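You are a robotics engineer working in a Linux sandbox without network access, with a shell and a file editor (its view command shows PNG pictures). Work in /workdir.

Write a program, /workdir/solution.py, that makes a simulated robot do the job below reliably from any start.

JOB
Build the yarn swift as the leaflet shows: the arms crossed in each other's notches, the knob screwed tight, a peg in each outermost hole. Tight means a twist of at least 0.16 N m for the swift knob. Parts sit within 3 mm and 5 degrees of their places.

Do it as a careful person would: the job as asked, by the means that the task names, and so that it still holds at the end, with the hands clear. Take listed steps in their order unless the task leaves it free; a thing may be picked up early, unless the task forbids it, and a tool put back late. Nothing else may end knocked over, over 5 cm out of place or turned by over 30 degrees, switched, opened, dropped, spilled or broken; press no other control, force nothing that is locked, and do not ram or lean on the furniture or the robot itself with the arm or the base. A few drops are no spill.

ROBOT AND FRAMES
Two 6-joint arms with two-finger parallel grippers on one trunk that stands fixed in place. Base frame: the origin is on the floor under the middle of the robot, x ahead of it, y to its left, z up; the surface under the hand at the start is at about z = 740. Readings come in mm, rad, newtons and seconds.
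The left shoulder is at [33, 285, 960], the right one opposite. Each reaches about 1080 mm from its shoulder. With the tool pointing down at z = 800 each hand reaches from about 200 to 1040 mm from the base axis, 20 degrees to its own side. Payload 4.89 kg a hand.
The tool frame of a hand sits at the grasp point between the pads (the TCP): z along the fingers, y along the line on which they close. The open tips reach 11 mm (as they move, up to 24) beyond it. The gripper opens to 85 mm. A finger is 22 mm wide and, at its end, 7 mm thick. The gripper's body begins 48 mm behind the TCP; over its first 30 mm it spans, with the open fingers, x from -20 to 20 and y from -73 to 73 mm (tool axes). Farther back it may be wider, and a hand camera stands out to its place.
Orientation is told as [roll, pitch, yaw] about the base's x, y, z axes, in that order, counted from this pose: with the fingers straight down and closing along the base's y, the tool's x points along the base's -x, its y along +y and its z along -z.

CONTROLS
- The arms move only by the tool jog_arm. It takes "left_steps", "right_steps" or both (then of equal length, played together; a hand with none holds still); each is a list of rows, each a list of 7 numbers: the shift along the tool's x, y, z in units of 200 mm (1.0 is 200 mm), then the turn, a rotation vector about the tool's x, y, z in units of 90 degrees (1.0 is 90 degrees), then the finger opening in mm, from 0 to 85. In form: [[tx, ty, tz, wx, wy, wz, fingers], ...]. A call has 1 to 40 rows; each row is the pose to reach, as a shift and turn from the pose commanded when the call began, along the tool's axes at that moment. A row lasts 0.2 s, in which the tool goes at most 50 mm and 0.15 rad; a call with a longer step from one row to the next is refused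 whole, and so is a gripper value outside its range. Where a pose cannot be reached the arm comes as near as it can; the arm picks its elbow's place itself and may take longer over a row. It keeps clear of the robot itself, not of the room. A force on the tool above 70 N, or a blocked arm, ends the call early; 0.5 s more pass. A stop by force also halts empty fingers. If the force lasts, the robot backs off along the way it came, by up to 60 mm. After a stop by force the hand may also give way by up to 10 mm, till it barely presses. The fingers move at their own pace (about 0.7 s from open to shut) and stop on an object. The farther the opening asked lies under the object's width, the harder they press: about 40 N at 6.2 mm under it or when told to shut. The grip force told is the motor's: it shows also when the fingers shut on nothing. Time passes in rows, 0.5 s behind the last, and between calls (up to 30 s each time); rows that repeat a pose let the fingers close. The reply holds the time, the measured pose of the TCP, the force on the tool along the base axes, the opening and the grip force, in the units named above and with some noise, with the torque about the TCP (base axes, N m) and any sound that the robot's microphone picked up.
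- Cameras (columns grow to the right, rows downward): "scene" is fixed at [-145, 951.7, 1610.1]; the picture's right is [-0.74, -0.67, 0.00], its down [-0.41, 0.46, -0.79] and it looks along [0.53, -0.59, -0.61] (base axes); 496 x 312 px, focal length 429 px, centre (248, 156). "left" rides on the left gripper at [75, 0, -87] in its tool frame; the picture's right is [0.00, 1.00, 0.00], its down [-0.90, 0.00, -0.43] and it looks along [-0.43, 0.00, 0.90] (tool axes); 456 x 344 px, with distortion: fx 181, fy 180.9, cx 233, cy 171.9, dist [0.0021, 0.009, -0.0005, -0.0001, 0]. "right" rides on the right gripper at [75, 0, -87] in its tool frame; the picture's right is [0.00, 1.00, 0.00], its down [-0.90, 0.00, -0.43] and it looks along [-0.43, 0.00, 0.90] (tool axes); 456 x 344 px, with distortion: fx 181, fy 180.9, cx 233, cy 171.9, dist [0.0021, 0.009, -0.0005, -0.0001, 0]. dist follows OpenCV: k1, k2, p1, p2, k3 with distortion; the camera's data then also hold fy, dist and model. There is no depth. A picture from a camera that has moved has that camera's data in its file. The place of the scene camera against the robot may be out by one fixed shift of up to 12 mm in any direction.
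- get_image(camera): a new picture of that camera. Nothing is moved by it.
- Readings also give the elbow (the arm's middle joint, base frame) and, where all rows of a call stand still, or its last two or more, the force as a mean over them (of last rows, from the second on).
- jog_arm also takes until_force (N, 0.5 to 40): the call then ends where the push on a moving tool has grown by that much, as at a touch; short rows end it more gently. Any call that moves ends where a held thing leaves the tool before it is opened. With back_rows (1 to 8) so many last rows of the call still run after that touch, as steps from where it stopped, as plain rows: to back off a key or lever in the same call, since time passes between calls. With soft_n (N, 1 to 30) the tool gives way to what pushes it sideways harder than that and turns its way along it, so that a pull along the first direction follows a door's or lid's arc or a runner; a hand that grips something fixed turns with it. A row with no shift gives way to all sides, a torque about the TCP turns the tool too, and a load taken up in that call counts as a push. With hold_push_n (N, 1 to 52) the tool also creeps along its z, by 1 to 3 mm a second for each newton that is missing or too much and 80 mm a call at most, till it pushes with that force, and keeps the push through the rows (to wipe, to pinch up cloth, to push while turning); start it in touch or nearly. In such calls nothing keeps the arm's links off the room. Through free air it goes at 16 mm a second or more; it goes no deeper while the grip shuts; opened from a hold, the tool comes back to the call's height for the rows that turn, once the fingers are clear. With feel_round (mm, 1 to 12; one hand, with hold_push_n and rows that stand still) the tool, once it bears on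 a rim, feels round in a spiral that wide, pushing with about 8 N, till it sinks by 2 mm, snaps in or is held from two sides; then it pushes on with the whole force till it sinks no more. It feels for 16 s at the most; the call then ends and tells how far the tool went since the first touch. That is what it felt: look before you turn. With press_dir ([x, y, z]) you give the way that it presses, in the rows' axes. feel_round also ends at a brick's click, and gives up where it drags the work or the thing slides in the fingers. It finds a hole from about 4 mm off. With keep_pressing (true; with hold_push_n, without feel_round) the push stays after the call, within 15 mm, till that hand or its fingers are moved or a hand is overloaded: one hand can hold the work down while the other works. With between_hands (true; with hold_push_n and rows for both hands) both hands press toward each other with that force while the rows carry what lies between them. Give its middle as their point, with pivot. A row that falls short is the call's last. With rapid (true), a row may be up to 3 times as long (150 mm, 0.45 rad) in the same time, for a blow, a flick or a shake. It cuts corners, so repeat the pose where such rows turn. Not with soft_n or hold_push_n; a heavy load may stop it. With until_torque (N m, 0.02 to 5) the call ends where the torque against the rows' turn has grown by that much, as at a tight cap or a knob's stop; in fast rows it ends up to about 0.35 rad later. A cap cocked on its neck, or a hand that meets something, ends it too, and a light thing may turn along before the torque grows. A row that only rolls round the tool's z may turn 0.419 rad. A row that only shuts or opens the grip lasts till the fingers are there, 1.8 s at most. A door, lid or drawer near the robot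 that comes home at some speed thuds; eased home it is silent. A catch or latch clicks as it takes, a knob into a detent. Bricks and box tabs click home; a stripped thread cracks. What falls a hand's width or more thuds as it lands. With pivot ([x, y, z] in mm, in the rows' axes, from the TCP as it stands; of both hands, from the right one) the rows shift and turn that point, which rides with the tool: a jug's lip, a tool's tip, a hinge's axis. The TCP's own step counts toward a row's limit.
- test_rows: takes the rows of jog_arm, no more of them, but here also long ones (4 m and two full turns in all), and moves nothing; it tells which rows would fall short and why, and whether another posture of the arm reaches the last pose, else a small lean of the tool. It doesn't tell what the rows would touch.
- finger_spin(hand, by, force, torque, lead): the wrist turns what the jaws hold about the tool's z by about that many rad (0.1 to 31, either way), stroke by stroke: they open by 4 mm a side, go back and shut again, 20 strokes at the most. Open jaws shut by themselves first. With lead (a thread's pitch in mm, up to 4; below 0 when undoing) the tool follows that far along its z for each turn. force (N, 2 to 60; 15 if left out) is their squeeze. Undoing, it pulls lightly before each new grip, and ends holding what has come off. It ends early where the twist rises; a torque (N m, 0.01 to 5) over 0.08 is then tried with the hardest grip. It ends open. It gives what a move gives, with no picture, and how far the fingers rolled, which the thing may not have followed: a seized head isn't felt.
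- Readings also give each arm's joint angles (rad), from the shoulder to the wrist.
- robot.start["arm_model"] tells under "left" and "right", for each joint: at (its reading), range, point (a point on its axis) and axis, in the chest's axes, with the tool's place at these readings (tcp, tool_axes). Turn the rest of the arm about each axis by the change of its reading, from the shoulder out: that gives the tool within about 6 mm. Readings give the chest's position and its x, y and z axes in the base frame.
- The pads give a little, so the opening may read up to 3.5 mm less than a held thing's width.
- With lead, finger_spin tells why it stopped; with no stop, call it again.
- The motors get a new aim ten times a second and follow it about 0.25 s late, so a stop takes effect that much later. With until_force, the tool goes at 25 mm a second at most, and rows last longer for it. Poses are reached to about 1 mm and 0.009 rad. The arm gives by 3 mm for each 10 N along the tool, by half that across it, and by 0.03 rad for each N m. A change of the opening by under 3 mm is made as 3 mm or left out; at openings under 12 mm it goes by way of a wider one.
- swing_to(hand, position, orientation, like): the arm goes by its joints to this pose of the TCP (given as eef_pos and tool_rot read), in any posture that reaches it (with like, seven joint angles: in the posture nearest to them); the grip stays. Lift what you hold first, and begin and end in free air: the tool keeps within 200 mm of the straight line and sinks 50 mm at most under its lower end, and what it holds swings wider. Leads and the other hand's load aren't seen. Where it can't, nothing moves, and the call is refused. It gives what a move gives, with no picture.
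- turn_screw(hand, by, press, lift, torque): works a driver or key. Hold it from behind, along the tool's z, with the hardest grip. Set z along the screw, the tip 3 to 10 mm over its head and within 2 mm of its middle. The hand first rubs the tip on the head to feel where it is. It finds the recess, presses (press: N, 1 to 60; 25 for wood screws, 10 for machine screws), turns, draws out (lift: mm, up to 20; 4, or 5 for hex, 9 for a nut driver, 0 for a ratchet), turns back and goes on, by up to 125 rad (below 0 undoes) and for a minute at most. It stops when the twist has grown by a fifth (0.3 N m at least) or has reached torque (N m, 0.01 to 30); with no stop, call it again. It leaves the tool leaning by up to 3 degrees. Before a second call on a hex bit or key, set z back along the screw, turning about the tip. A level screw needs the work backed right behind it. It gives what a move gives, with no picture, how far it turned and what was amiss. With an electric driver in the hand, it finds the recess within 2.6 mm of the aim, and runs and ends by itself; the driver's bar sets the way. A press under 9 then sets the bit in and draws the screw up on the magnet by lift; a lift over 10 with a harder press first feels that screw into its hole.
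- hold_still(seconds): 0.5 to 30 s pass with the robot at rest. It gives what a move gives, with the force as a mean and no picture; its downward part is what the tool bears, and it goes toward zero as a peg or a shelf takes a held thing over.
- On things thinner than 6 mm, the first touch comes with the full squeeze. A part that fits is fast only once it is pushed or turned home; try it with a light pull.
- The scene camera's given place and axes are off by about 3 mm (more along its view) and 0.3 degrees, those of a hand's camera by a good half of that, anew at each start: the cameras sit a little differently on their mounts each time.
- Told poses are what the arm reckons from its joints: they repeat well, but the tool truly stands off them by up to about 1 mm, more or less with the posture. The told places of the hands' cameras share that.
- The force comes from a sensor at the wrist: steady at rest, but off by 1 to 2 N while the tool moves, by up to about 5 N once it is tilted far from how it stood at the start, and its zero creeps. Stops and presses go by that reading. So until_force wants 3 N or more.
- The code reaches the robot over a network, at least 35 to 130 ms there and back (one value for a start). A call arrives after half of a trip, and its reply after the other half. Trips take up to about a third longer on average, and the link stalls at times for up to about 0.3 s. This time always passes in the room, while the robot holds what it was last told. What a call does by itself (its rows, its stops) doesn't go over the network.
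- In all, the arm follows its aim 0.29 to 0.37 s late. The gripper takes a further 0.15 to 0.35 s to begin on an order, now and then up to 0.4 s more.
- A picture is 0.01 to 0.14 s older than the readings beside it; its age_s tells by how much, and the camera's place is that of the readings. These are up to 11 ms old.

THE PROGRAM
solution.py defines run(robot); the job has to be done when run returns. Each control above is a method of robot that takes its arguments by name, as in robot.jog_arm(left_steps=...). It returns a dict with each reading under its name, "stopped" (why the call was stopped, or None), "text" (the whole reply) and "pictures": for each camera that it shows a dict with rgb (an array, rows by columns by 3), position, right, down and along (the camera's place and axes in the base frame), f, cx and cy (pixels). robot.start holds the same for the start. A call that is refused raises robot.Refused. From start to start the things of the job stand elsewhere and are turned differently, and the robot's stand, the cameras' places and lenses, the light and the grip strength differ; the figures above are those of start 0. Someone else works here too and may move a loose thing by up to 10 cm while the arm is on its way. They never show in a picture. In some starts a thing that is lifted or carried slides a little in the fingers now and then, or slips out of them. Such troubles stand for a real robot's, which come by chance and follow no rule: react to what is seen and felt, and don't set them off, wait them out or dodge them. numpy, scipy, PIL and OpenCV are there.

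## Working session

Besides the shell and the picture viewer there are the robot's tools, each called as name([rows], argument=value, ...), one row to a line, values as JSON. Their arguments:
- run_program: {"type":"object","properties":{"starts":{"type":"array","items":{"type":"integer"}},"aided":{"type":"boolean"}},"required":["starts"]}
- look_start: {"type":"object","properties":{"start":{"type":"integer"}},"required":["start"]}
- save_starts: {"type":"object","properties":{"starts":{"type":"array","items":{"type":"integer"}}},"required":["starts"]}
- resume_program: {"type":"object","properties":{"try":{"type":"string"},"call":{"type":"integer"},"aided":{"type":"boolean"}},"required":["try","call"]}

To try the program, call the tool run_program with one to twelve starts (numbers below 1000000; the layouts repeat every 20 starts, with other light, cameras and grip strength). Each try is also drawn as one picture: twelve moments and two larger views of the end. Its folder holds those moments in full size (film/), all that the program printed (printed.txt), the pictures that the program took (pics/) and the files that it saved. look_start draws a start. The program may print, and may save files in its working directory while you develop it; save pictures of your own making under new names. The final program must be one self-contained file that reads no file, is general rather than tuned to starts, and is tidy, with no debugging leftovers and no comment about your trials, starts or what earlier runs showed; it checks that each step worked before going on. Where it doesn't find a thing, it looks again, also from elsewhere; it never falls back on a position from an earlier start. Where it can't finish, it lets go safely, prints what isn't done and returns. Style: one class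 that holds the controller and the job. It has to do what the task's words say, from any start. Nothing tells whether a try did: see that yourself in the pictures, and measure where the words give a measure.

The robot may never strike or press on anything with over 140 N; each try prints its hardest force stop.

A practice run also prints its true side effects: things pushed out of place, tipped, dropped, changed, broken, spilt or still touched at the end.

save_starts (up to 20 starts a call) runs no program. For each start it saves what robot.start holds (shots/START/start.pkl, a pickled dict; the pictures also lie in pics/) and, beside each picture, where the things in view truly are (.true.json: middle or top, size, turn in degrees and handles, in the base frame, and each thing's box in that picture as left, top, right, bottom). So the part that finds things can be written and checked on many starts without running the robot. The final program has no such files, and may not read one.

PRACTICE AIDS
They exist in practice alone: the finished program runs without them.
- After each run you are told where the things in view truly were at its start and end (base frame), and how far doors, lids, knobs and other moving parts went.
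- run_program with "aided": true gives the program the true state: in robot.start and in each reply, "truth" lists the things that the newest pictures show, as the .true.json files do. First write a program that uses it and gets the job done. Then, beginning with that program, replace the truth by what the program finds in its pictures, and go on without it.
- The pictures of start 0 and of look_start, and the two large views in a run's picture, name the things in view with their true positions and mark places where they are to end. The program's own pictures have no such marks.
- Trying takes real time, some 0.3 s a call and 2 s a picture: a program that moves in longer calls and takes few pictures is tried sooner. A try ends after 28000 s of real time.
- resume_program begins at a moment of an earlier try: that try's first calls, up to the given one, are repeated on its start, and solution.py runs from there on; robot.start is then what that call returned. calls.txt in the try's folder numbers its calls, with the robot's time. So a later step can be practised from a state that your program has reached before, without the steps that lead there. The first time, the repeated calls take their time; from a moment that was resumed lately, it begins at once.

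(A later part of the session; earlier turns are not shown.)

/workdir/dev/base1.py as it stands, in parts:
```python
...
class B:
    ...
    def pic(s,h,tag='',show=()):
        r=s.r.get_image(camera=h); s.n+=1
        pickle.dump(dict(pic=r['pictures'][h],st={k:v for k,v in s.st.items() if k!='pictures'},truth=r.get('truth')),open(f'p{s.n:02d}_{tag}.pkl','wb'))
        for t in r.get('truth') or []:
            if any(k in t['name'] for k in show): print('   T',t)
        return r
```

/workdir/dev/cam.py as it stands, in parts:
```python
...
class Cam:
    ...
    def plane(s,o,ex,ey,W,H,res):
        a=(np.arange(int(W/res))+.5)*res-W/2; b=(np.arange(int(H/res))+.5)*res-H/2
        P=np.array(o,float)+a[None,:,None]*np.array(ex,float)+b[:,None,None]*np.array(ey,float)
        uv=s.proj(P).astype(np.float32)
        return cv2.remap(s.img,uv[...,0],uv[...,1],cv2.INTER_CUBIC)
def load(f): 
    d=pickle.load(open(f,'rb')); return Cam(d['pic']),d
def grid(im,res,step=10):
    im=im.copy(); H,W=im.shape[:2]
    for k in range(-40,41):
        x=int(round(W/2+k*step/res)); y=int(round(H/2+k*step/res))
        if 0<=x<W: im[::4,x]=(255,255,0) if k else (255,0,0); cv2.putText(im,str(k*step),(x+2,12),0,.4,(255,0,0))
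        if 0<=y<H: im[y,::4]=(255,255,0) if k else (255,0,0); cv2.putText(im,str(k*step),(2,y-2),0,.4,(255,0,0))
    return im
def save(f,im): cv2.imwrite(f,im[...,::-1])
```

View /workdir/dev/a.png

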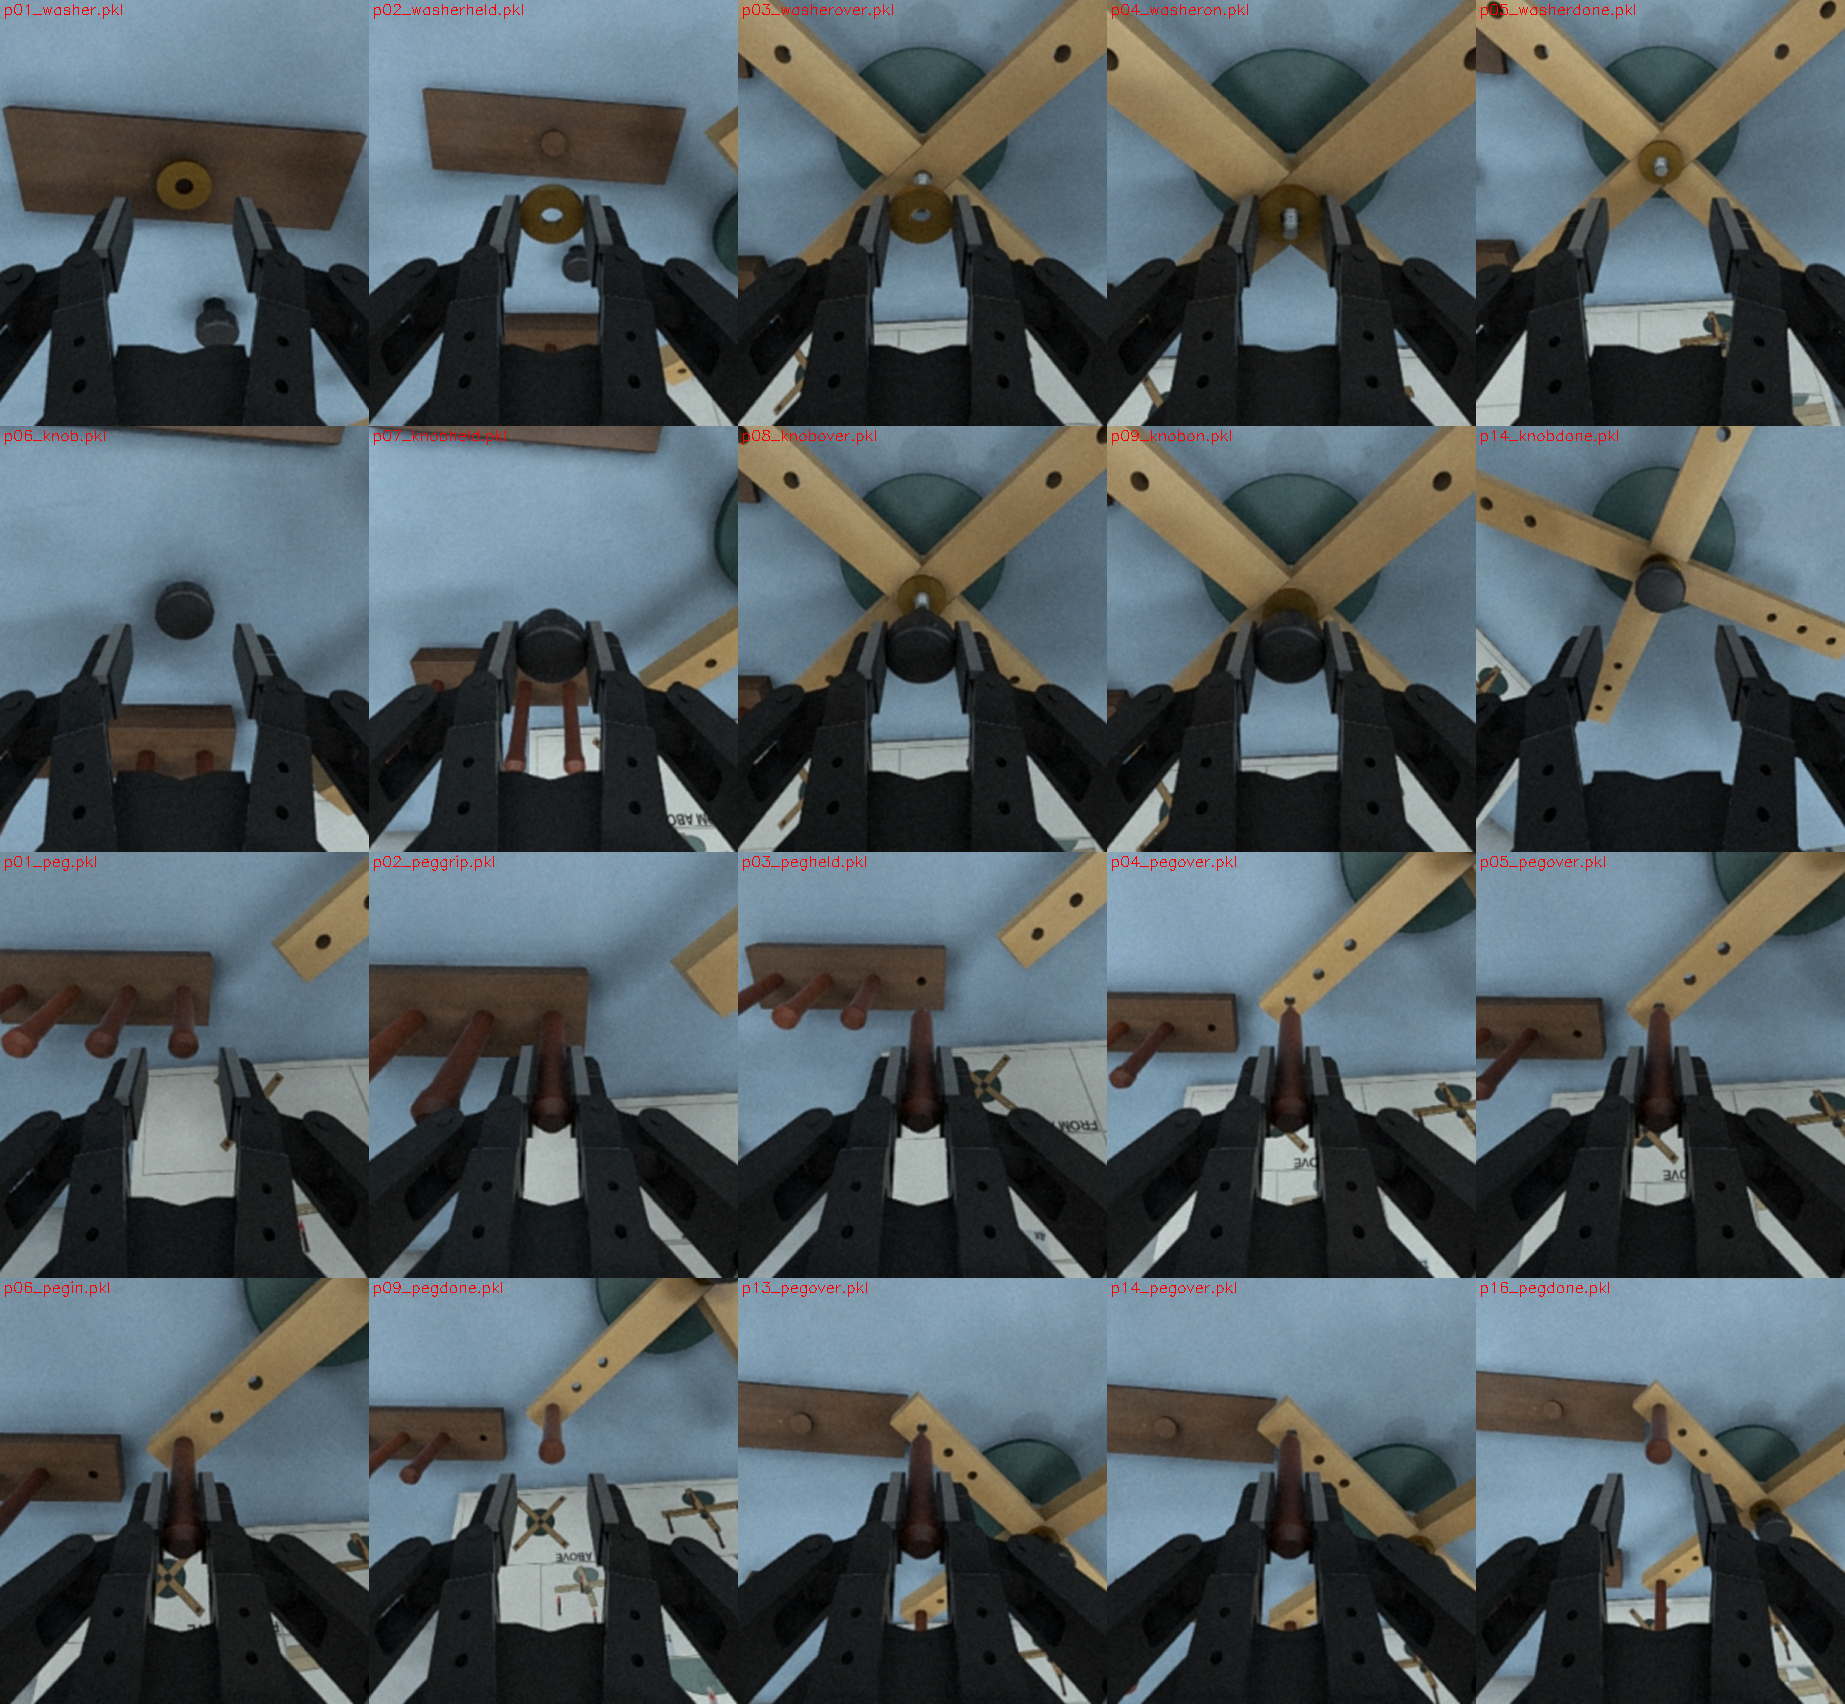

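```bash
cd /workdir && python3 - <<'E'
import sys; sys.path.insert(0,'dev')
from cam import *
import glob
ims=[]
for f in sorted(glob.glob('runs/003_start4/p*.pkl'))[4:]:
    c,d=load(f); print(f, d['st']['right_eef_pos'], d['st']['right_tool_rot'], d['st']['left_eef_pos'], d['st']['left_tool_rot'], np.round(c.p))
    ims.append(c.img)
while len(ims)%4: ims.append(ims[0]*0)
save('dev/a.png',np.vstack([np.hstack(ims[i:i+4]) for i in range(0,len(ims),4)]))
E
```

```text
runs/003_start4/p05_foot.pkl [523.6, -200.3, 1033.1] [0.0, 0.0, 0.0] [645.2, 230.7, 950.2] [-0.002, -0.007, 0.0] [ 569.  232. 1037.]
runs/003_start4/p06_foot.pkl [523.5, -200.5, 1033.2] [0.0, 0.0, 0.0] [644.6, 231.7, 859.9] [0.001, 0.005, 0.0] [569. 232. 948.]
runs/003_start4/p07_foot.pkl [523.5, -200.5, 1033.1] [0.0, 0.0, 0.0] [544.2, 230.3, 860.3] [0.0, -0.895, -0.002] [429. 231. 855.]
runs/003_start4/p08_arm.pkl [523.4, -200.5, 1033.2] [0.0, 0.0, 0.0] [448.3, 130.5, 878.8] [0.002, -0.003, 0.004] [373. 131. 966.]
runs/003_start4/p09_arm.pkl [523.4, -200.5, 1033.2] [0.0, 0.0, 0.0] [447.7, 131.2, 790.4] [0.002, 0.002, -0.004] [373. 132. 878.]
runs/003_start4/p10_arm.pkl [523.5, -200.5, 1033.2] [0.0, 0.0, 0.0] [667.5, 382.6, 879.9] [-0.007, -0.002, 0.003] [591. 384. 966.]
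runs/003_start4/p11_arm.pkl [523.4, -200.5, 1033.2] [0.0, 0.0, 0.0] [667.8, 381.1, 789.5] [0.004, -0.004, 0.003] [592. 381. 876.]
runs/003_start4/p12_sher.pkl [506.8, -173.1, 798.1] [0.0, 0.0, 0.0] [500.2, 400.0, 999.7] [-0.002, 0.005, 0.004] [ 431. -172.  885.]
runs/003_start4/p13_knob.pkl [636.0, -147.8, 794.3] [0.004, -0.002, 0.0] [500.2, 400.0, 999.8] [-0.002, 0.005, 0.004] [ 560. -147.  881.]
runs/003_start4/p14_bush.pkl [751.4, 13.7, 786.6] [0.003, -0.004, 0.0] [500.0, 400.0, 999.9] [-0.002, 0.005, 0.004] [675.  14. 873.]
runs/003_start4/p15_peg.pkl [763.5, -199.8, 950.5] [-0.001, -0.004, 0.0] [500.1, 399.8, 999.9] [-0.002, 0.005, 0.004] [ 687. -199. 1037.]
runs/003_start4/p16_peg.pkl [762.7, -200.4, 889.2] [-0.002, 0.007, -0.002] [500.1, 400.0, 999.9] [-0.002, 0.005, 0.004] [ 687. -199.  977.]
runs/003_start4/p17_peg.pkl [642.7, -200.0, 881.1] [0.0, -0.703, 0.005] [500.0, 399.9, 999.9] [-0.002, 0.005, 0.004] [ 528. -200.  899.]
```

View /workdir/dev/a.png

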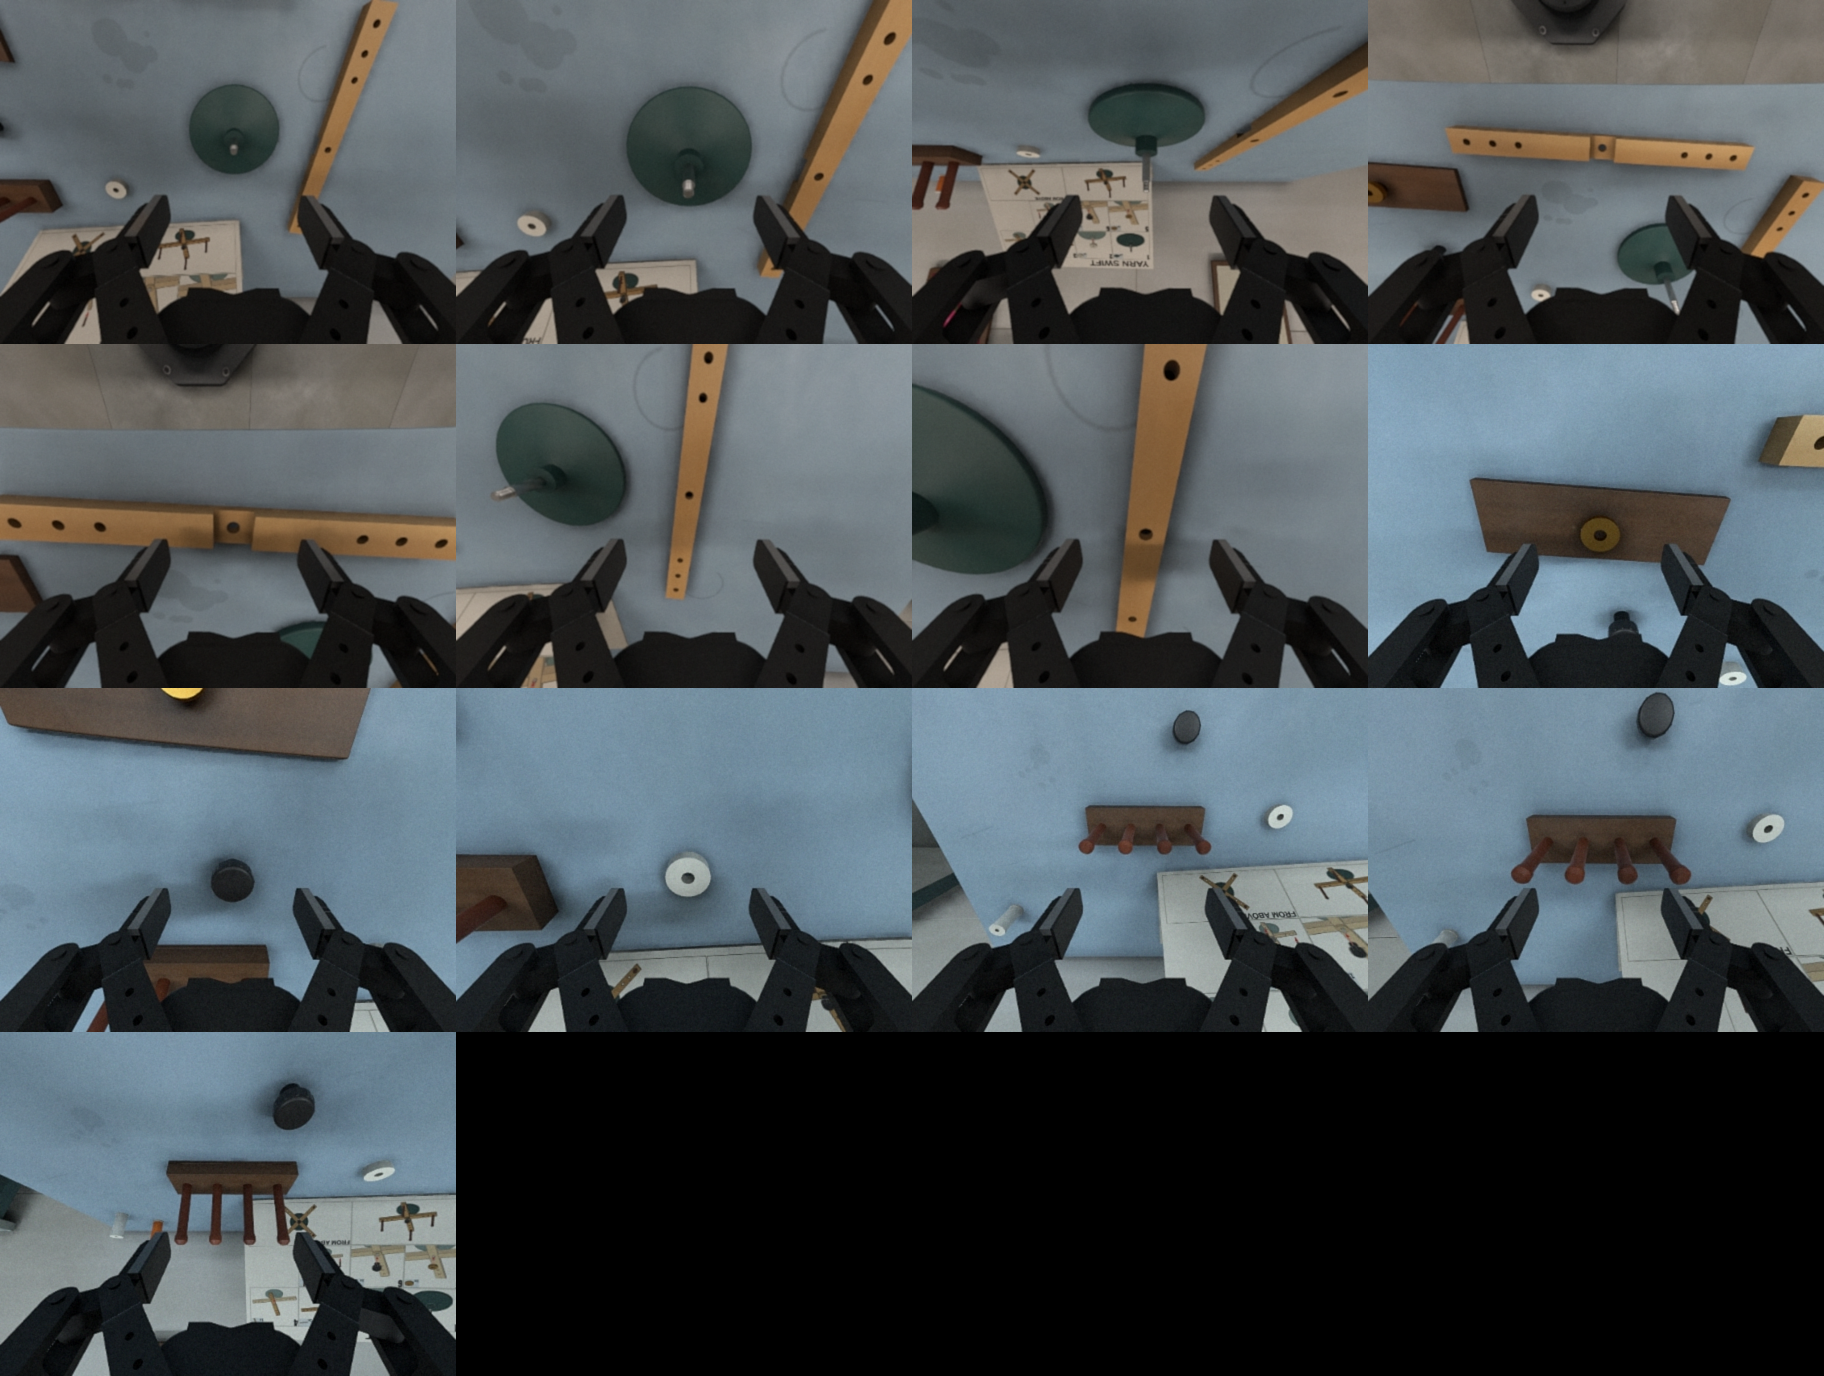

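```bash
cd /workdir && mkdir -p src && cat > src/a_head.py <<'E'
"""Builds the yarn swift: foot, bush, two crossed arms, washer, knob and four pegs.

Lengths are mm, angles rad. A pose is a 4 x 4 matrix in the base frame; a thing's own
origin is the middle of its underside.
"""
from types import SimpleNamespace as Record

import cv2
import numpy as np
from scipy.spatial.transform import Rotation

TABLE = 740.0
UP = np.array([0.0, 0.0, 1.0])
DOWN = np.diag([-1.0, 1.0, -1.0, 1.0])

# Lightness, redness and greenness against the table top, each as (low, high).
COLOURS = {
    "table": ((-0.4, 0.4), (-0.1, 0.08), (-0.03, 0.03)),
    "green": ((-1.6, -0.35), (-0.45, 0.05), (0.08, 0.4)),
    "white": ((0.1, 1.2), (0.12, 0.4), (-0.05, 0.03)),
    "beech": ((-0.5, 0.6), (0.55, 1.15), (0.01, 0.14)),
    "brass": ((-1.5, 0.7), (0.95, 2.0), (0.14, 0.5)),
    "black": ((-2.2, -0.4), (0.02, 0.33), (-0.07, 0.01)),
    "red": ((-2.0, -0.3), (0.55, 1.5), (-0.4, -0.1)),
    "brown": ((-1.6, -0.25), (0.45, 1.2), (-0.1, 0.0)),
    "paper": ((-0.35, 0.6), (0.17, 0.45), (-0.05, 0.03)),
}
COLOUR_SLACK = np.array([0.15, 0.07, 0.03], np.float32)


# ---------------------------------------------------------------- geometry

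def pose_of(position=(0, 0, 0), turn=(0, 0, 0)):
    pose = np.eye(4)
    pose[:3, :3], pose[:3, 3] = Rotation.from_rotvec(turn).as_matrix(), position
    return pose


def level(x, y, z, yaw=0.0):
    return pose_of((x, y, z), (0, 0, yaw))


def place(pose, points):
    return np.asarray(points, float) @ pose[:3, :3].T + pose[:3, 3]


def inverse(pose):
    return np.linalg.inv(pose)


def turn_of(pose):
    return Rotation.from_matrix(pose[:3, :3]).as_rotvec()


def yaw_of(pose):
    return np.arctan2(-pose[0, 1], pose[1, 1])


def wrapped(angle, period=2 * np.pi):
    return (angle + period / 2) % period - period / 2


def ring(radius, z=0.0, x=0.0, count=48):
    angle = np.arange(count) * 2 * np.pi / count
    return np.c_[x + radius * np.cos(angle), radius * np.sin(angle), np.full(count, z)]


def lathe(*profile):
    """A convex round piece from its (radius, height) corners."""
    return np.vstack([ring(radius, z) for radius, z in profile])


def lattice(xs, ys, zs):
    return np.stack(np.meshgrid(xs, ys, zs, indexing="ij"), -1).reshape(-1, 3).astype(float)


def fingertip(opening):
    """How far the finger tips reach beyond the TCP."""
    return np.sqrt(57.15 ** 2 - (opening / 2 - 6) ** 2) - 32.15


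def gripper_boxes(opening):
    """Boxes that hold the gripper, as ranges along the tool's x, y and z."""
    half, tip = opening / 2, fingertip(opening)
    boxes = [(-20, 20, -73, 73, -78, -48), (-38, 38, -66, 66, -150, -66),
             (38, 100, -25, 25, -125, -70), (-65, 65, -65, 65, -400, -150)]
    for side in (-1, 1):
        for x, out, near, far in ((11, 8, 0, 18), (11, 15, 18, 36), (20, 33, 36, 70)):
            boxes.append((-x, x, *sorted((side * half, side * (half + out))), tip - far, tip - near))
    return np.array(boxes, float).reshape(-1, 3, 2)


# ---------------------------------------------------------------- pictures

def project(view, points):
    q = (np.asarray(points, float) - view.camera[:3, 3]) @ view.camera[:3, :3]
    depth = np.maximum(q[..., 2], 1.0)
    x, y = np.clip(q[..., 0] / depth, -2.5, 2.5), np.clip(q[..., 1] / depth, -2.5, 2.5)
    k1, k2, p1, p2, k3 = view.dist
    r2 = x * x + y * y
    radial = 1 + r2 * (k1 + r2 * (k2 + r2 * k3))
    u = x * radial + 2 * p1 * x * y + p2 * (r2 + 2 * x * x)
    v = y * radial + p1 * (r2 + 2 * y * y) + 2 * p2 * x * y
    return np.stack([u, v], -1) * view.focal + view.centre


def sample(image, pixels):
    flat = np.asarray(pixels, np.float32).reshape(len(pixels), -1, 2)
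    values = cv2.remap(image, flat[..., 0], flat[..., 1], cv2.INTER_LINEAR)
    return values.reshape(pixels.shape[:-1] + image.shape[2:])


def cover(view, pieces, pose):
    """Marks in the view what lies behind these convex pieces."""
    for piece in pieces:
        hull = cv2.convexHull(np.round(project(view, place(pose, piece))).astype(np.int32))
        cv2.fillConvexPoly(view.clear, hull, 0.0)
        cv2.polylines(view.clear, [hull], True, 0.0, 2)


def camera_pose(picture):
    pose = np.eye(4)
    left, _, right = np.linalg.svd(np.array([picture["right"], picture["down"], picture["along"]]).T)
    pose[:3, :3], pose[:3, 3] = left @ right, picture["position"]
    return pose


def make_view(picture, tool, mount, opening):
    """A picture with its camera, the gripper masked, and colours told against the table's."""
    rgb = picture["rgb"].astype(np.float32)
    view = Record(rgb=cv2.GaussianBlur(rgb, (0, 0), 0.6), tool=tool, camera=tool @ mount,
                  focal=np.array([picture["f"], picture.get("fy", picture["f"])]),
                  centre=np.array([picture["cx"], picture["cy"]]),
                  dist=np.array(picture.get("dist", np.zeros(5))),
                  clear=np.zeros(rgb.shape[:2], np.float32))
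    view.clear[2:-2, 2:-2] = 1
    boxes = gripper_boxes(opening)
    cover(view, [lattice(*box) for box in (boxes[0], *boxes[4:])], tool)
    red, green, blue = cv2.split(np.log(cv2.GaussianBlur(rgb, (0, 0), 0.8) + 4))
    colour = np.dstack([(red + green + blue) / 3, red - blue, green - (red + blue) / 2])
    seen = colour[::2, ::2][view.clear[::2, ::2] > 0]
    seen = seen[seen[:, 0] > np.percentile(seen[:, 0], 35)]
    view.colour = colour - np.median(seen[seen[:, 1] < np.percentile(seen[:, 1], 35)], axis=0)
    return view


def likeness(colour, name):
    low, high = np.array(COLOURS[name], np.float32).T
    excess = np.maximum(low - colour, colour - high).clip(0) / COLOUR_SLACK
    return np.exp(-(excess ** 2).sum(-1))


def chart(views, colour, z, xs, ys):
    """A map of a colour at one height, fused from the views, and where it was seen."""
    points = lattice(xs, ys, [z]).reshape(len(xs), len(ys), 3)
    total, weight = np.zeros((2, len(xs), len(ys)), np.float32)
    for view in views:
        pixels = project(view, points)
        nearness = (300 / np.linalg.norm(points - view.camera[:3, 3], axis=-1)) ** 4
        share = sample(view.clear, pixels) * nearness
        total += share * sample(likeness(view.colour, colour), pixels)
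        weight += share
    return total / np.maximum(weight, 1e-6), (weight > 1e-3).astype(np.float32)


def match(views, pattern, yaws, middle, span, z, cell=2.0):
    """Scores each place and yaw round a middle for a pattern of coloured spots.

    A pattern lists (colour, weight, spots), the spots of one entry lying at one height.
    """
    pad = int(max(np.linalg.norm(spots[:, :2], axis=1).max() for _, _, spots in pattern) / cell) + 2
    counts = (np.ones(2) * span / cell).astype(int)
    xs, ys = (at + cell * np.arange(-n - pad, n + pad + 1) for at, n in zip(middle, counts))
    charts = {key: chart(views, key[0], z + key[1], xs, ys)
              for key in {(colour, spots[0, 2]) for colour, _, spots in pattern}}
    scores = np.zeros((len(yaws), 2 * counts[0] + 1, 2 * counts[1] + 1), np.float32)
    for score, yaw in zip(scores, yaws):
        for colour, weight, spots in pattern:
            kernel = np.zeros((2 * pad + 1, 2 * pad + 1), np.float32)
            cells = np.round(place(level(0, 0, 0, yaw), spots)[:, :2] / cell).astype(int) + pad
            np.add.at(kernel, tuple(cells.T), 1 / len(spots))
            found, seen = (cv2.matchTemplate(layer, kernel, cv2.TM_CCORR) for layer in charts[colour, spots[0, 2]])
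            score += weight * found / np.maximum(seen, 0.6)
    best = scores.argmax(0)
    return Record(score=scores.max(0), yaw=np.asarray(yaws)[best], places=lattice(xs[pad:-pad], ys[pad:-pad], [z]))


def outline(view, shape, pose):
    """Points of a thing's silhouette and hole rims (own frame) and their outward directions in the picture."""
    eye = view.camera[:3, 3]

    def flat(points):
        ray = place(pose, points) - eye
        return (200 * ray[:, :2] / np.maximum(-ray[:, 2:], 5)).astype(np.float32)

    loops = [piece[cv2.convexHull(flat(piece), returnPoints=False)[:, 0]] for piece in shape.pieces]
    points, ahead = [], []
    for loop in loops + [hole[cv2.convexHull(flat(hole), returnPoints=False)[::-1, 0]] for hole in shape.holes]:
        closed = np.vstack([loop, loop[:1]])
        run = np.r_[0, np.cumsum(np.linalg.norm(np.diff(closed, axis=0), axis=1))]
        marks = np.arange(0.5, run[-1] - 0.5, shape.spacing)
        here, onward = (np.stack([np.interp(at, run, axis) for axis in closed.T], -1) for at in (marks, marks + 0.3))
        hidden = np.zeros(len(marks), bool)
        for other in loops if any(loop is other for other in loops) else []:
            if other is not loop:
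                hull = flat(other)
                hidden |= [cv2.pointPolygonTest(hull, tuple(map(float, at)), True) > -1 for at in flat(here)]
        points.append(here[~hidden])
        ahead.append(onward[~hidden])
    points, ahead = np.vstack(points), np.vstack(ahead)
    pixels = project(view, place(pose, points))
    along = project(view, place(pose, ahead)) - pixels
    normals = np.c_[-along[:, 1], along[:, 0]] / np.maximum(np.linalg.norm(along, axis=1, keepdims=True), 1e-9)
    usable = np.minimum(sample(view.clear, pixels + 2 * normals), sample(view.clear, pixels - 2 * normals)) > 0.99
    return points[usable], pixels[usable], normals[usable]


def find_edges(view, shape, pose, reach):
    """Looks across the expected outline, up to `reach` pixels, for the thing's true edge."""
    points, pixels, normals = outline(view, shape, pose)
    if not len(points):
        return Record(view=view, points=points, pixels=pixels, normals=normals, weight=np.zeros(0))
    steps = np.arange(-reach - 2, reach + 2.1, 0.5)
    line = pixels[:, None] + steps[None, :, None] * normals[:, None]
    aside = np.c_[-normals[:, 1], normals[:, 0]][:, None]
    rgb, colour = (sum(sample(image, line + k * aside) for k in (-0.8, 0, 0.8)) / 3 for image in (view.rgb, view.colour))
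    own = np.max([likeness(colour, name) for name in shape.colours], axis=0)
    contrast = np.linalg.norm((colour[:, 6:-2] - colour[:, 2:-6]) * (1, 1.5, 2), axis=-1)
    merit = contrast * (0.15 + own[:, :-8]) * (1.15 - own[:, 8:]) * sample(view.clear, line)[:, 4:-4]
    rows, at = np.arange(len(points)), merit.argmax(1) + 4
    change = rgb[rows, at + 3] - rgb[rows, at - 3]
    slope = np.einsum("nsc,nc->ns", np.gradient(rgb, axis=1), change).clip(0) ** 3
    slope *= np.abs(np.arange(len(steps)) - at[:, None]) <= 4
    offset = (slope * steps).sum(1) / np.maximum(slope.sum(1), 1e-9)
    return Record(view=view, points=points, pixels=pixels + offset[:, None] * normals, normals=normals,
                  weight=np.clip(merit.max(1) / 0.15, 0, 1))


def misses(edges, pose):
    """How far, in pixels, the edges that were found lie outside the outline at this pose."""
    return ((edges.pixels - project(edges.view, place(pose, edges.points))) * edges.normals).sum(1)


def solve(residuals, weight, spread, guess, tolerance):
    """Robust least squares; `spread` says how far from zero each unknown is likely to be."""
    for _ in range(6):
        now = residuals(guess)
        slopes = np.stack([(residuals(guess + 1e-3 * step) - now) * 1e3 for step in np.diag(spread)], -1)
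        trust = weight / (1 + (now / tolerance) ** 2) ** 2
        normal = slopes.T @ (trust[:, None] * slopes) + np.eye(len(spread))
        guess = guess - spread * np.linalg.solve(normal, slopes.T @ (trust * now) + guess / spread)
    return guess


def fit(view, shape, pose, spread, reach=5, frame=None):
    """Moves a thing's outline onto its edges in a picture.

    `spread` holds the likely shifts and turns along the axes of `frame`, which also is their
    pivot. Returns the pose and the share of the visible outline that lies on edges.
    """
    frame = level(*pose[:3, 3]) if frame is None else frame
    spread = np.maximum(np.r_[spread, 0.3], 1e-6)
    local = inverse(frame) @ pose

    def moved(change):
        return frame @ pose_of(change[:3], change[3:6]) @ local

    change = np.zeros(7)
    for span, tolerance in ((reach, reach), (3, 1.5), (2, 0.7)):
        edges = find_edges(view, shape, moved(change), span)
        if len(edges.points) < 12:
            return pose, 0.0
        change = solve(lambda c: misses(edges, moved(c)) - c[6], edges.weight, spread, change, tolerance)
    good = np.abs(misses(edges, moved(change)) - change[6]) < 0.7
    return moved(change), float(np.mean(good * edges.weight))
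E
cat > dev/tv.py <<'E'
import sys,pickle,glob,numpy as np,cv2
exec(open('/workdir/src/a_head.py').read())
import os
if os.path.exists('/workdir/src/b_shapes.py'): exec(open('/workdir/src/b_shapes.py').read())
def toolpose(st,h):
    P=np.eye(4); P[:3,:3]=Rotation.from_euler('xyz',st[h+'_tool_rot']).as_matrix(); P[:3,3]=st[h+'_eef_pos']; return P@DOWN
def loadv(f):
    d=pickle.load(open(f,'rb')); pic=d['pic']; st=d['st']; C=camera_pose(pic)
    h=min(('left','right'),key=lambda h:np.linalg.norm(C[:3,3]-st[h+'_eef_pos']))
    T=toolpose(st,h); v=make_view(pic,T,inverse(T)@C,st[h+'_opening']); v.truth=d['truth']; v.hand=h; v.raw=pic['rgb']; return v
def overlay(v,items,S=4,box=None,edges=True):
    im=cv2.resize(v.raw,None,fx=S,fy=S,interpolation=cv2.INTER_CUBIC); allp=[]
    for shape,pose in items:
        e=find_edges(v,shape,pose,2); pts,px,n=outline(v,shape,pose); allp.append(px)
        for p,q,w in zip(px,e.pixels,e.weight):
            cv2.circle(im,tuple(np.round((p+.5)*S-.5).astype(int).tolist()),1,(255,0,0),-1)
            if edges and w>.3: cv2.circle(im,tuple(np.round((q+.5)*S-.5).astype(int).tolist()),1,(0,255,0),-1)
    if box:
        c=(np.vstack(allp).min(0)+np.vstack(allp).max(0))/2*S if len(np.vstack(allp)) else np.array([900,700])
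        im=cv2.getRectSubPix(im,(box,box),(float(round(c[0])),float(round(c[1]))))
    return im
def sheet(ims,cols,f='/workdir/dev/a.png'):
    ims=list(ims)
    while len(ims)%cols: ims.append(ims[0]*0)
    cv2.imwrite(f,np.vstack([np.hstack(ims[i:i+cols]) for i in range(0,len(ims),cols)])[...,::-1])
E
python3 - <<'E'
exec(open('/workdir/dev/tv.py').read())
import sys; sys.path.insert(0,'dev')
import cam
# side profiles rectified in the vertical plane through each axis
def side(f,P,W,H,res,zc):
    c,d=cam.load(f); v=np.array(P)-c.p[:2]; v/=np.linalg.norm(v)
    im=c.plane([*P,zc],[v[1],-v[0],0],[0,0,-1],W,H,res); return cam.grid(im,res,10)
a=side('runs/003_start4/p07_foot.pkl',(645,231),160,130,.2,790)
b=side('runs/003_start4/p17_peg.pkl',(763.4,-177),60,130,.2,800)
c=side('runs/003_start4/p17_peg.pkl',(636,-148),60,130,.2,760)
d=side('runs/007_start4/p03_pegheld.pkl',(763.7,-132),60,130,.2,880)
cam.save('dev/a.png',np.hstack([a,b,c,d]))
E
```

```text
(no output)
```

View /workdir/dev/a.png

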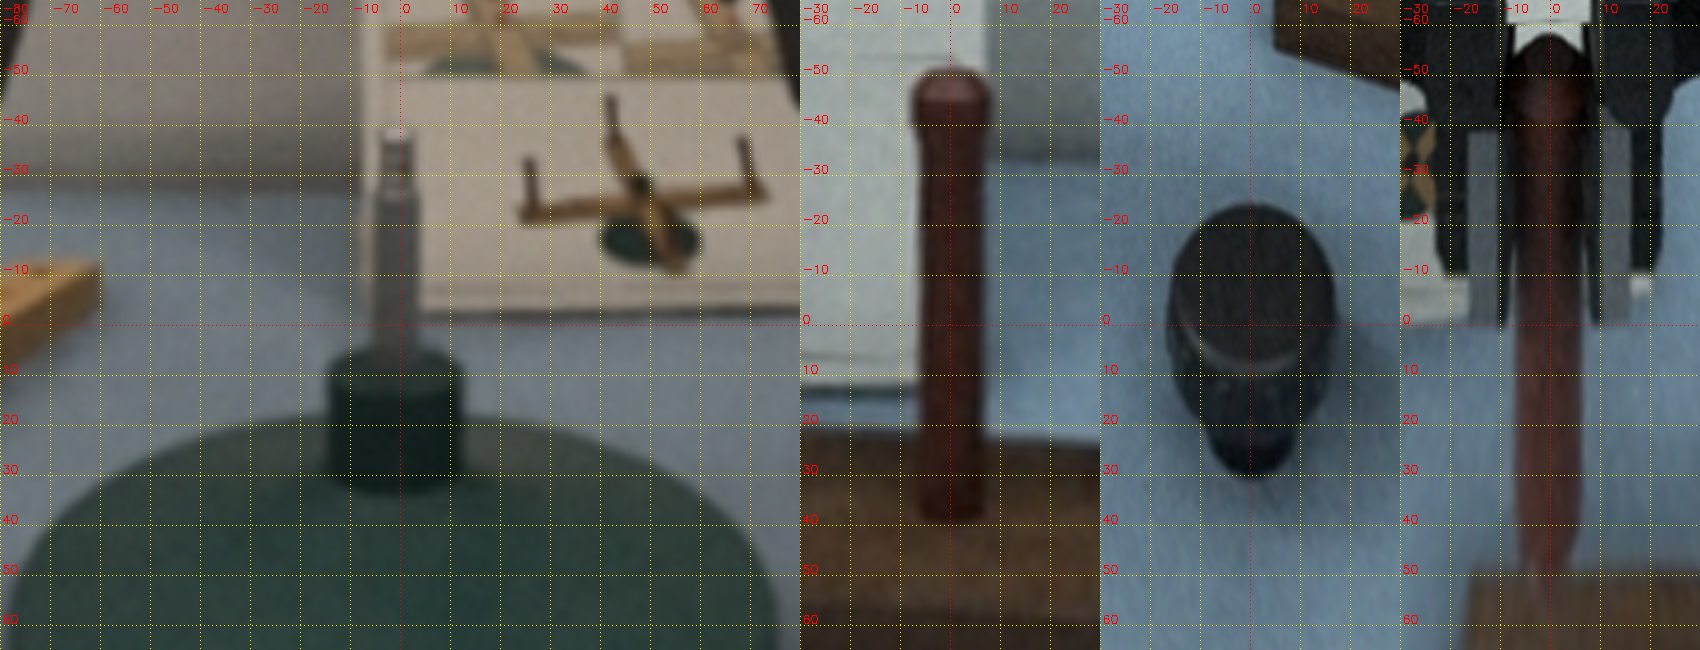

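```bash
cd /workdir && cat > src/b_shapes.py <<'E'


# ---------------------------------------------------------------- the things

def round_pattern(colour, radius, z, inner=0.0):
    spots = np.vstack([ring(r, z, count=24) for r in np.linspace(inner + 3, radius - 3, 4)])
    return [(colour, 1.0, spots), (colour, -1.0, np.vstack([ring(radius + 7, z), ring(radius + 11, z)]))]


def bar_pattern(colour, length, width, z):
    xs, ys = np.arange(4 - length / 2, length / 2, 8), np.arange(4 - width / 2, width / 2, 5)
    return [(colour, 1.0, lattice(xs, ys, [z])),
            (colour, -0.5, lattice(xs, [-width / 2 - 9, width / 2 + 9], [z])),
            (colour, -0.5, lattice(np.outer((-1, 1), length / 2 + np.array([6, 10, 14])).ravel(), ys, [z]))]


def block_pattern(sockets):
    pattern = [(colour, weight / 2, spots) for colour, weight, spots in bar_pattern("brown", 180, 60, 20)]
    for z in (50, 75, 100) if len(sockets) else ():
        pattern += [("red", 0.25, lattice(sockets, [-2, 0, 2], [z])),
                    ("red", -0.25, lattice(np.add.outer(sockets, (-22.5, 22.5)).ravel(), [-2, 0, 2], [z]))]
    return pattern


def leaflet_pattern():
    across = np.arange(-200, 201, 10)
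    pattern = [("paper", 0.3, lattice([6], across, [12])), ("paper", -0.3, lattice([-12], across, [0]))]
    for z in (25, 60, 100):
        pattern += [("paper", 0.25, lattice([z / 2], np.r_[across[:4], across[::4], across[-4:]], [z])),
                    ("paper", -0.15, lattice([z / 2], [-230, -220, 220, 230], [z]))]
    return pattern


SOCKETS = np.array([-67.5, -22.5, 22.5, 67.5])
PEG_HOLES = (-160, -130, -100, 100, 130, 160)
SHAPES = {
    "foot": Record(colours=["green"], spacing=3.0, holes=[], pieces=[lathe((72, 0), (72, 8))],
                   pattern=round_pattern("green", 72, 8, inner=30)),
    "bush": Record(colours=["white"], spacing=1.5, holes=[ring(5.3, 12)], pieces=[lathe((18, 0), (18, 12))],
                   pattern=round_pattern("white", 18, 12, inner=6)),
    "washer": Record(colours=["brass"], spacing=1.5, holes=[ring(5.3, 5)], pieces=[lathe((16, 0), (16, 5))],
                     pattern=round_pattern("brass", 16, 5, inner=6)),
    "knob": Record(colours=["black"], spacing=1.5, holes=[],
                   pieces=[lathe((9, 0), (9, 13)), lathe((17, 13), (17, 25), (15, 28))],
                   pattern=round_pattern("black", 17, 24)),
    "peg": Record(colours=["red"], spacing=2.0, holes=[],
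                  pieces=[lathe((3.7, 0), (3.7, 16)), lathe((7, 16), (7, 92)), lathe((8.5, 92), (8.5, 100), (6, 104))]),
    "lower": Record(colours=["beech"], spacing=2.5, holes=[ring(4, 18, x) for x in PEG_HOLES],
                    pieces=[lattice((-180, -15.5), (-15, 15), (0, 18)), lattice((15.5, 180), (-15, 15), (0, 18)),
                            lattice((-20, 20), (-15, 15), (0, 9))],
                    pattern=bar_pattern("beech", 360, 30, 14)),
    "upper": Record(colours=["beech"], spacing=2.5, holes=[ring(5.3, 18), *(ring(4, 18, x) for x in PEG_HOLES)],
                    pieces=[lattice((-180, -15.5), (-15, 15), (0, 18)), lattice((15.5, 180), (-15, 15), (0, 18)),
                            lattice((-20, 20), (-15, 15), (9, 18))],
                    pattern=bar_pattern("beech", 360, 30, 14)),
    "block": Record(colours=["brown"], spacing=3.0, holes=[], pieces=[lattice((-90, 90), (-30, 30), (0, 23))],
                    pattern=block_pattern(SOCKETS)),
    "board": Record(colours=["brown"], spacing=3.0, holes=[], pieces=[lattice((-105, 105), (-35, 35), (0, 8))],
                    pattern=bar_pattern("brown", 210, 70, 8)),
    "leaflet": Record(pattern=leaflet_pattern()),
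}
E
cat > dev/t_survey.py <<'E'
exec(open('/workdir/dev/tv.py').read())
import json,time
names={'foot':'swift foot','bush':'bearing bush','washer':'brass washer','knob':'swift knob','lower':'swift arm','block':'yarn peg block','board':'fittings board','leaflet':'leaflet'}
def peaks(m,n,r):
    s=m.score.ravel().copy(); out=[]
    for _ in range(n):
        i=s.argmax(); out.append((m.places[i],m.yaw.ravel()[i],s[i])); s[np.linalg.norm(m.places-m.places[i],axis=1)<r]=-9
    return out
for st in map(int,sys.argv[1:]):
    vs=[loadv(f) for f in sorted(glob.glob(f'/workdir/dev/sv/{st}/*.pkl'))]
    tr={}
    for v in vs:
        for t in v.truth or []: tr.setdefault(t['name'],set()).add(tuple(t['centre'][:2]))
    line=f'{st:2d}'; t0=time.time()
    for k,nm in names.items():
        yaws={'lower':np.radians(np.arange(0,180,2.)),'block':np.radians(np.arange(0,180,4.)),'board':np.radians(np.arange(0,180,5.)),'leaflet':np.radians(np.arange(-24,25,2.))}.get(k,[0.])
        m=match(vs,SHAPES[k].pattern,yaws,(600,0),(330,640),TABLE+(16 if k=='washer' else 0),cell=2. if len(yaws)==1 else 3.)
        pk=peaks(m,3 if k=='lower' else 2,35 if k in('lower','bush','knob','washer') else 80)
        def err(p):
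            if nm not in tr or k=='leaflet': return '(%d,%d)'%tuple(p[:2])
            return 'e%.0f'%min(np.linalg.norm(p[:2]-c) for c in tr[nm])
        line+=f' | {k[:3]} '+' '.join(f'{s:.2f}'+(err(p) if i<len(pk)-1 else '') for i,(p,y,s) in enumerate(pk))
    print(line,'%.1fs'%(time.time()-t0))
E
python3 dev/t_survey.py $(seq 0 19)
```

```text
 0 | foo 0.96(540,150) 0.16 | bus 0.85(534,-50) 0.45 | was 0.97(426,-226) 0.04 | kno 0.88(578,-184) 0.66 | low 0.98(555,312) 0.98(591,408) 0.66 | blo 1.04(663,-231) 0.45 | boa 0.86(429,-225) 0.68 | lea 0.89(801,48) 0.75 4.8s
 1 | foo 0.95e2 0.16 | bus 0.93e1 0.55 | was 0.93e4 0.05 | kno 0.91e7 0.64 | low 0.98e8 0.96e5 0.65 | blo 0.71e3 0.36 | boa 0.87e6 0.62 | lea 0.98(762,150) 0.75 4.7s
 2 | foo 0.95(686,-20) 0.17 | bus 0.96(492,-128) 0.56 | was 0.95(584,-354) 0.08 | kno 0.85(564,-540) 0.64 | low 0.94(735,270) 0.90(642,153) 0.61 | blo 1.07(723,-282) 0.44 | boa 0.81(585,-348) 0.70 | lea 0.89(897,-51) 0.75 4.6s
 3 | foo 0.97e5 0.14 | bus 0.97e3 0.52 | was 0.98e2 0.06 | kno 0.59e520 0.57 | low 0.98e4 0.97e2 0.65 | blo 0.82e2 0.41 | boa 0.85e2 0.66 | lea 0.91(777,84) 0.75 4.8s
 4 | foo 0.95e5 0.14 | bus 0.78e4 0.56 | was 0.85e1 0.06 | kno 0.76e718 0.76 | low 0.98e6 0.90e4 0.64 | blo 1.06e4 0.45 | boa 0.81e2 0.72 | lea 0.85(837,30) 0.75 4.9s
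 5 | foo 0.98e3 0.10 | bus 0.90e2 0.50 | was 0.98e1 0.06 | kno 0.65e283 0.63 | low 0.95e1 0.95e2 0.64 | blo 1.08e4 0.44 | boa 0.82e0 0.70 | lea 0.94(888,-33) 0.75 4.8s
 6 | foo 0.99(450,66) 0.25 | bus 0.97(468,-136) 0.71 | was 0.99(340,-176) 0.05 | kno 0.70(450,-254) 0.68 | low 0.98(495,348) 0.96(522,417) 0.64 | blo 0.82(582,-159) 0.38 | boa 0.84(342,-174) 0.68 | lea 0.90(663,24) 0.78 4.8s
 7 | foo 0.98(636,46) 0.16 | bus 0.93(610,-362) 0.54 | was 0.96(482,-232) 0.04 | kno 0.95(488,-378) 0.70 | low 0.94(567,462) 0.93(450,210) 0.63 | blo 0.99(681,-180) 0.43 | boa 0.85(483,-231) 0.67 | lea 0.95(789,87) 0.75 4.8s
 8 | foo 0.88e1 0.26 | bus 0.82e1 0.73 | was 0.92e1 0.06 | kno 0.90e2 0.66 | low 0.97e1 0.89e4 0.65 | blo 0.96e1 0.44 | boa 0.85e6 0.67 | lea 0.91(702,90) 0.68 4.8s
 9 | foo 0.96e6 0.07 | bus 0.95e5 0.58 | was 0.98e1 0.04 | kno 0.69e2 0.65 | low 0.93e4 0.92e8 0.64 | blo 1.10e2 0.47 | boa 0.87e2 0.68 | lea 0.91(780,-12) 0.75 4.8s
10 | foo 0.98e1 0.18 | bus 0.88e0 0.58 | was 0.98e1 0.10 | kno 0.88e6 0.67 | low 0.96e3 0.94e3 0.65 | blo 0.73e1 0.34 | boa 0.86e3 0.67 | lea 0.96(849,219) 0.79 4.5s
11 | foo 0.98e4 0.07 | bus 0.94e4 0.49 | was 0.97e2 0.04 | kno 0.92e6 0.81 | low 0.94e4 0.93e5 0.63 | blo 1.12e6 0.46 | boa 0.87e1 0.71 | lea 0.98(795,-42) 0.75 4.5s
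12 | foo 0.92e4 0.15 | bus 0.93e5 0.50 | was 0.95e4 0.06 | kno 0.71e514 0.64 | low 0.97e6 0.92e4 0.66 | blo 1.10e2 0.44 | boa 0.85e2 0.71 | lea 0.98(891,-12) 0.75 4.6s
13 | foo 0.97e4 0.17 | bus 0.98e3 0.96 | was 1.00e2 0.04 | kno 0.94e6 0.73 | low 0.95e3 0.94e4 0.64 | blo 0.94e6 0.44 | boa 0.84e4 0.65 | lea 0.93(702,-156) 0.86 4.6s
14 | foo 0.97e2 0.10 | bus 0.98e0 0.89 | was 1.00e1 0.02 | kno 0.69e545 0.63 | low 0.98e2 0.93e2 0.63 | blo 1.12e2 0.47 | boa 0.83e3 0.68 | lea 0.92(615,-120) 0.78 4.7s
15 | foo 0.98e1 0.31 | bus 0.88e2 0.87 | was 0.99e2 0.03 | kno 0.73e5 0.71 | low 0.94e2 0.92e3 0.64 | blo 1.09e2 0.48 | boa 0.85e3 0.68 | lea 0.88(672,27) 0.77 4.6s
16 | foo 0.99e2 0.16 | bus 0.97e2 0.55 | was 0.98e2 0.06 | kno 0.63e5 0.60 | low 0.97e1 0.97e3 0.64 | blo 1.07e3 0.46 | boa 0.87e4 0.67 | lea 0.93(717,6) 0.75 4.7s
17 | foo 0.98e3 0.13 | bus 0.92e1 0.52 | was 0.99e1 0.08 | kno 0.70e3 0.69 | low 0.97e1 0.94e0 0.65 | blo 1.10e1 0.47 | boa 0.89e2 0.69 | lea 0.90(786,-45) 0.75 4.7s
18 | foo 0.97(658,-112) 0.07 | bus 0.93(612,-484) 0.50 | was 0.99(432,-348) 0.05 | kno 0.80(764,-372) 0.65 | low 0.98(522,402) 0.95(540,327) 0.65 | blo 1.11(651,-336) 0.47 | boa 0.88(435,-348) 0.72 | lea 0.93(774,105) 0.75 4.6s
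19 | foo 0.97(586,-48) 0.14 | bus 0.97(626,-206) 0.61 | was 0.97(462,-350) 0.05 | kno 0.71(418,-250) 0.64 | low 0.94(603,129) 0.93(654,246) 0.63 | blo 0.98(708,-393) 0.45 | boa 0.84(465,-348) 0.67 | lea 0.94(828,-138) 0.75 4.6s
```

```bash
cd /workdir && cat > dev/t_map.py <<'E'
exec(open('/workdir/dev/tv.py').read())
ims=[]
def peaks(m,n,r):
    s=m.score.ravel().copy(); out=[]
    for _ in range(n):
        i=s.argmax(); out.append((m.places[i],m.yaw.ravel()[i],s[i])); s[np.linalg.norm(m.places-m.places[i],axis=1)<r]=-9
    return out
for st in map(int,sys.argv[1:]):
    vs=[loadv(f) for f in sorted(glob.glob(f'/workdir/dev/sv/{st}/*.pkl'))]
    xs,ys=np.arange(200,1050,3.),np.arange(-750,750,3.)
    P=lattice(xs,ys,[745]).reshape(len(xs),len(ys),3); tot=0; W=1e-6
    for v in vs:
        px=project(v,P); w=sample(v.clear,px)*(300/np.linalg.norm(P-v.camera[:3,3],axis=-1))**4; tot=tot+w[...,None]*sample(v.rgb,px); W=W+w
    im=(tot/W[...,None]).astype(np.uint8)
    for k,col in (('bush',(255,255,0)),('knob',(255,0,0))):
        for i,(p,y,s) in enumerate(peaks(match(vs,SHAPES[k].pattern,[0.],(600,0),(330,640),TABLE),3,35)):
            c=(int((p[1]+750)/3),int((p[0]-200)/3)); cv2.circle(im,c,10,col,1); cv2.putText(im,'%.2f'%s,(c[0]+10,c[1]),0,.35,col)
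    t=chart(vs,'table',740,xs,ys)[0]; b=chart(vs,'black',764,xs,ys)[0]
    ims+= [im,np.dstack([t*255]*3).astype(np.uint8),np.dstack([b*255]*3).astype(np.uint8)]
sheet(ims,3)
E
python3 dev/t_map.py 3 4 13 14 15
```

```text
(no output)
```

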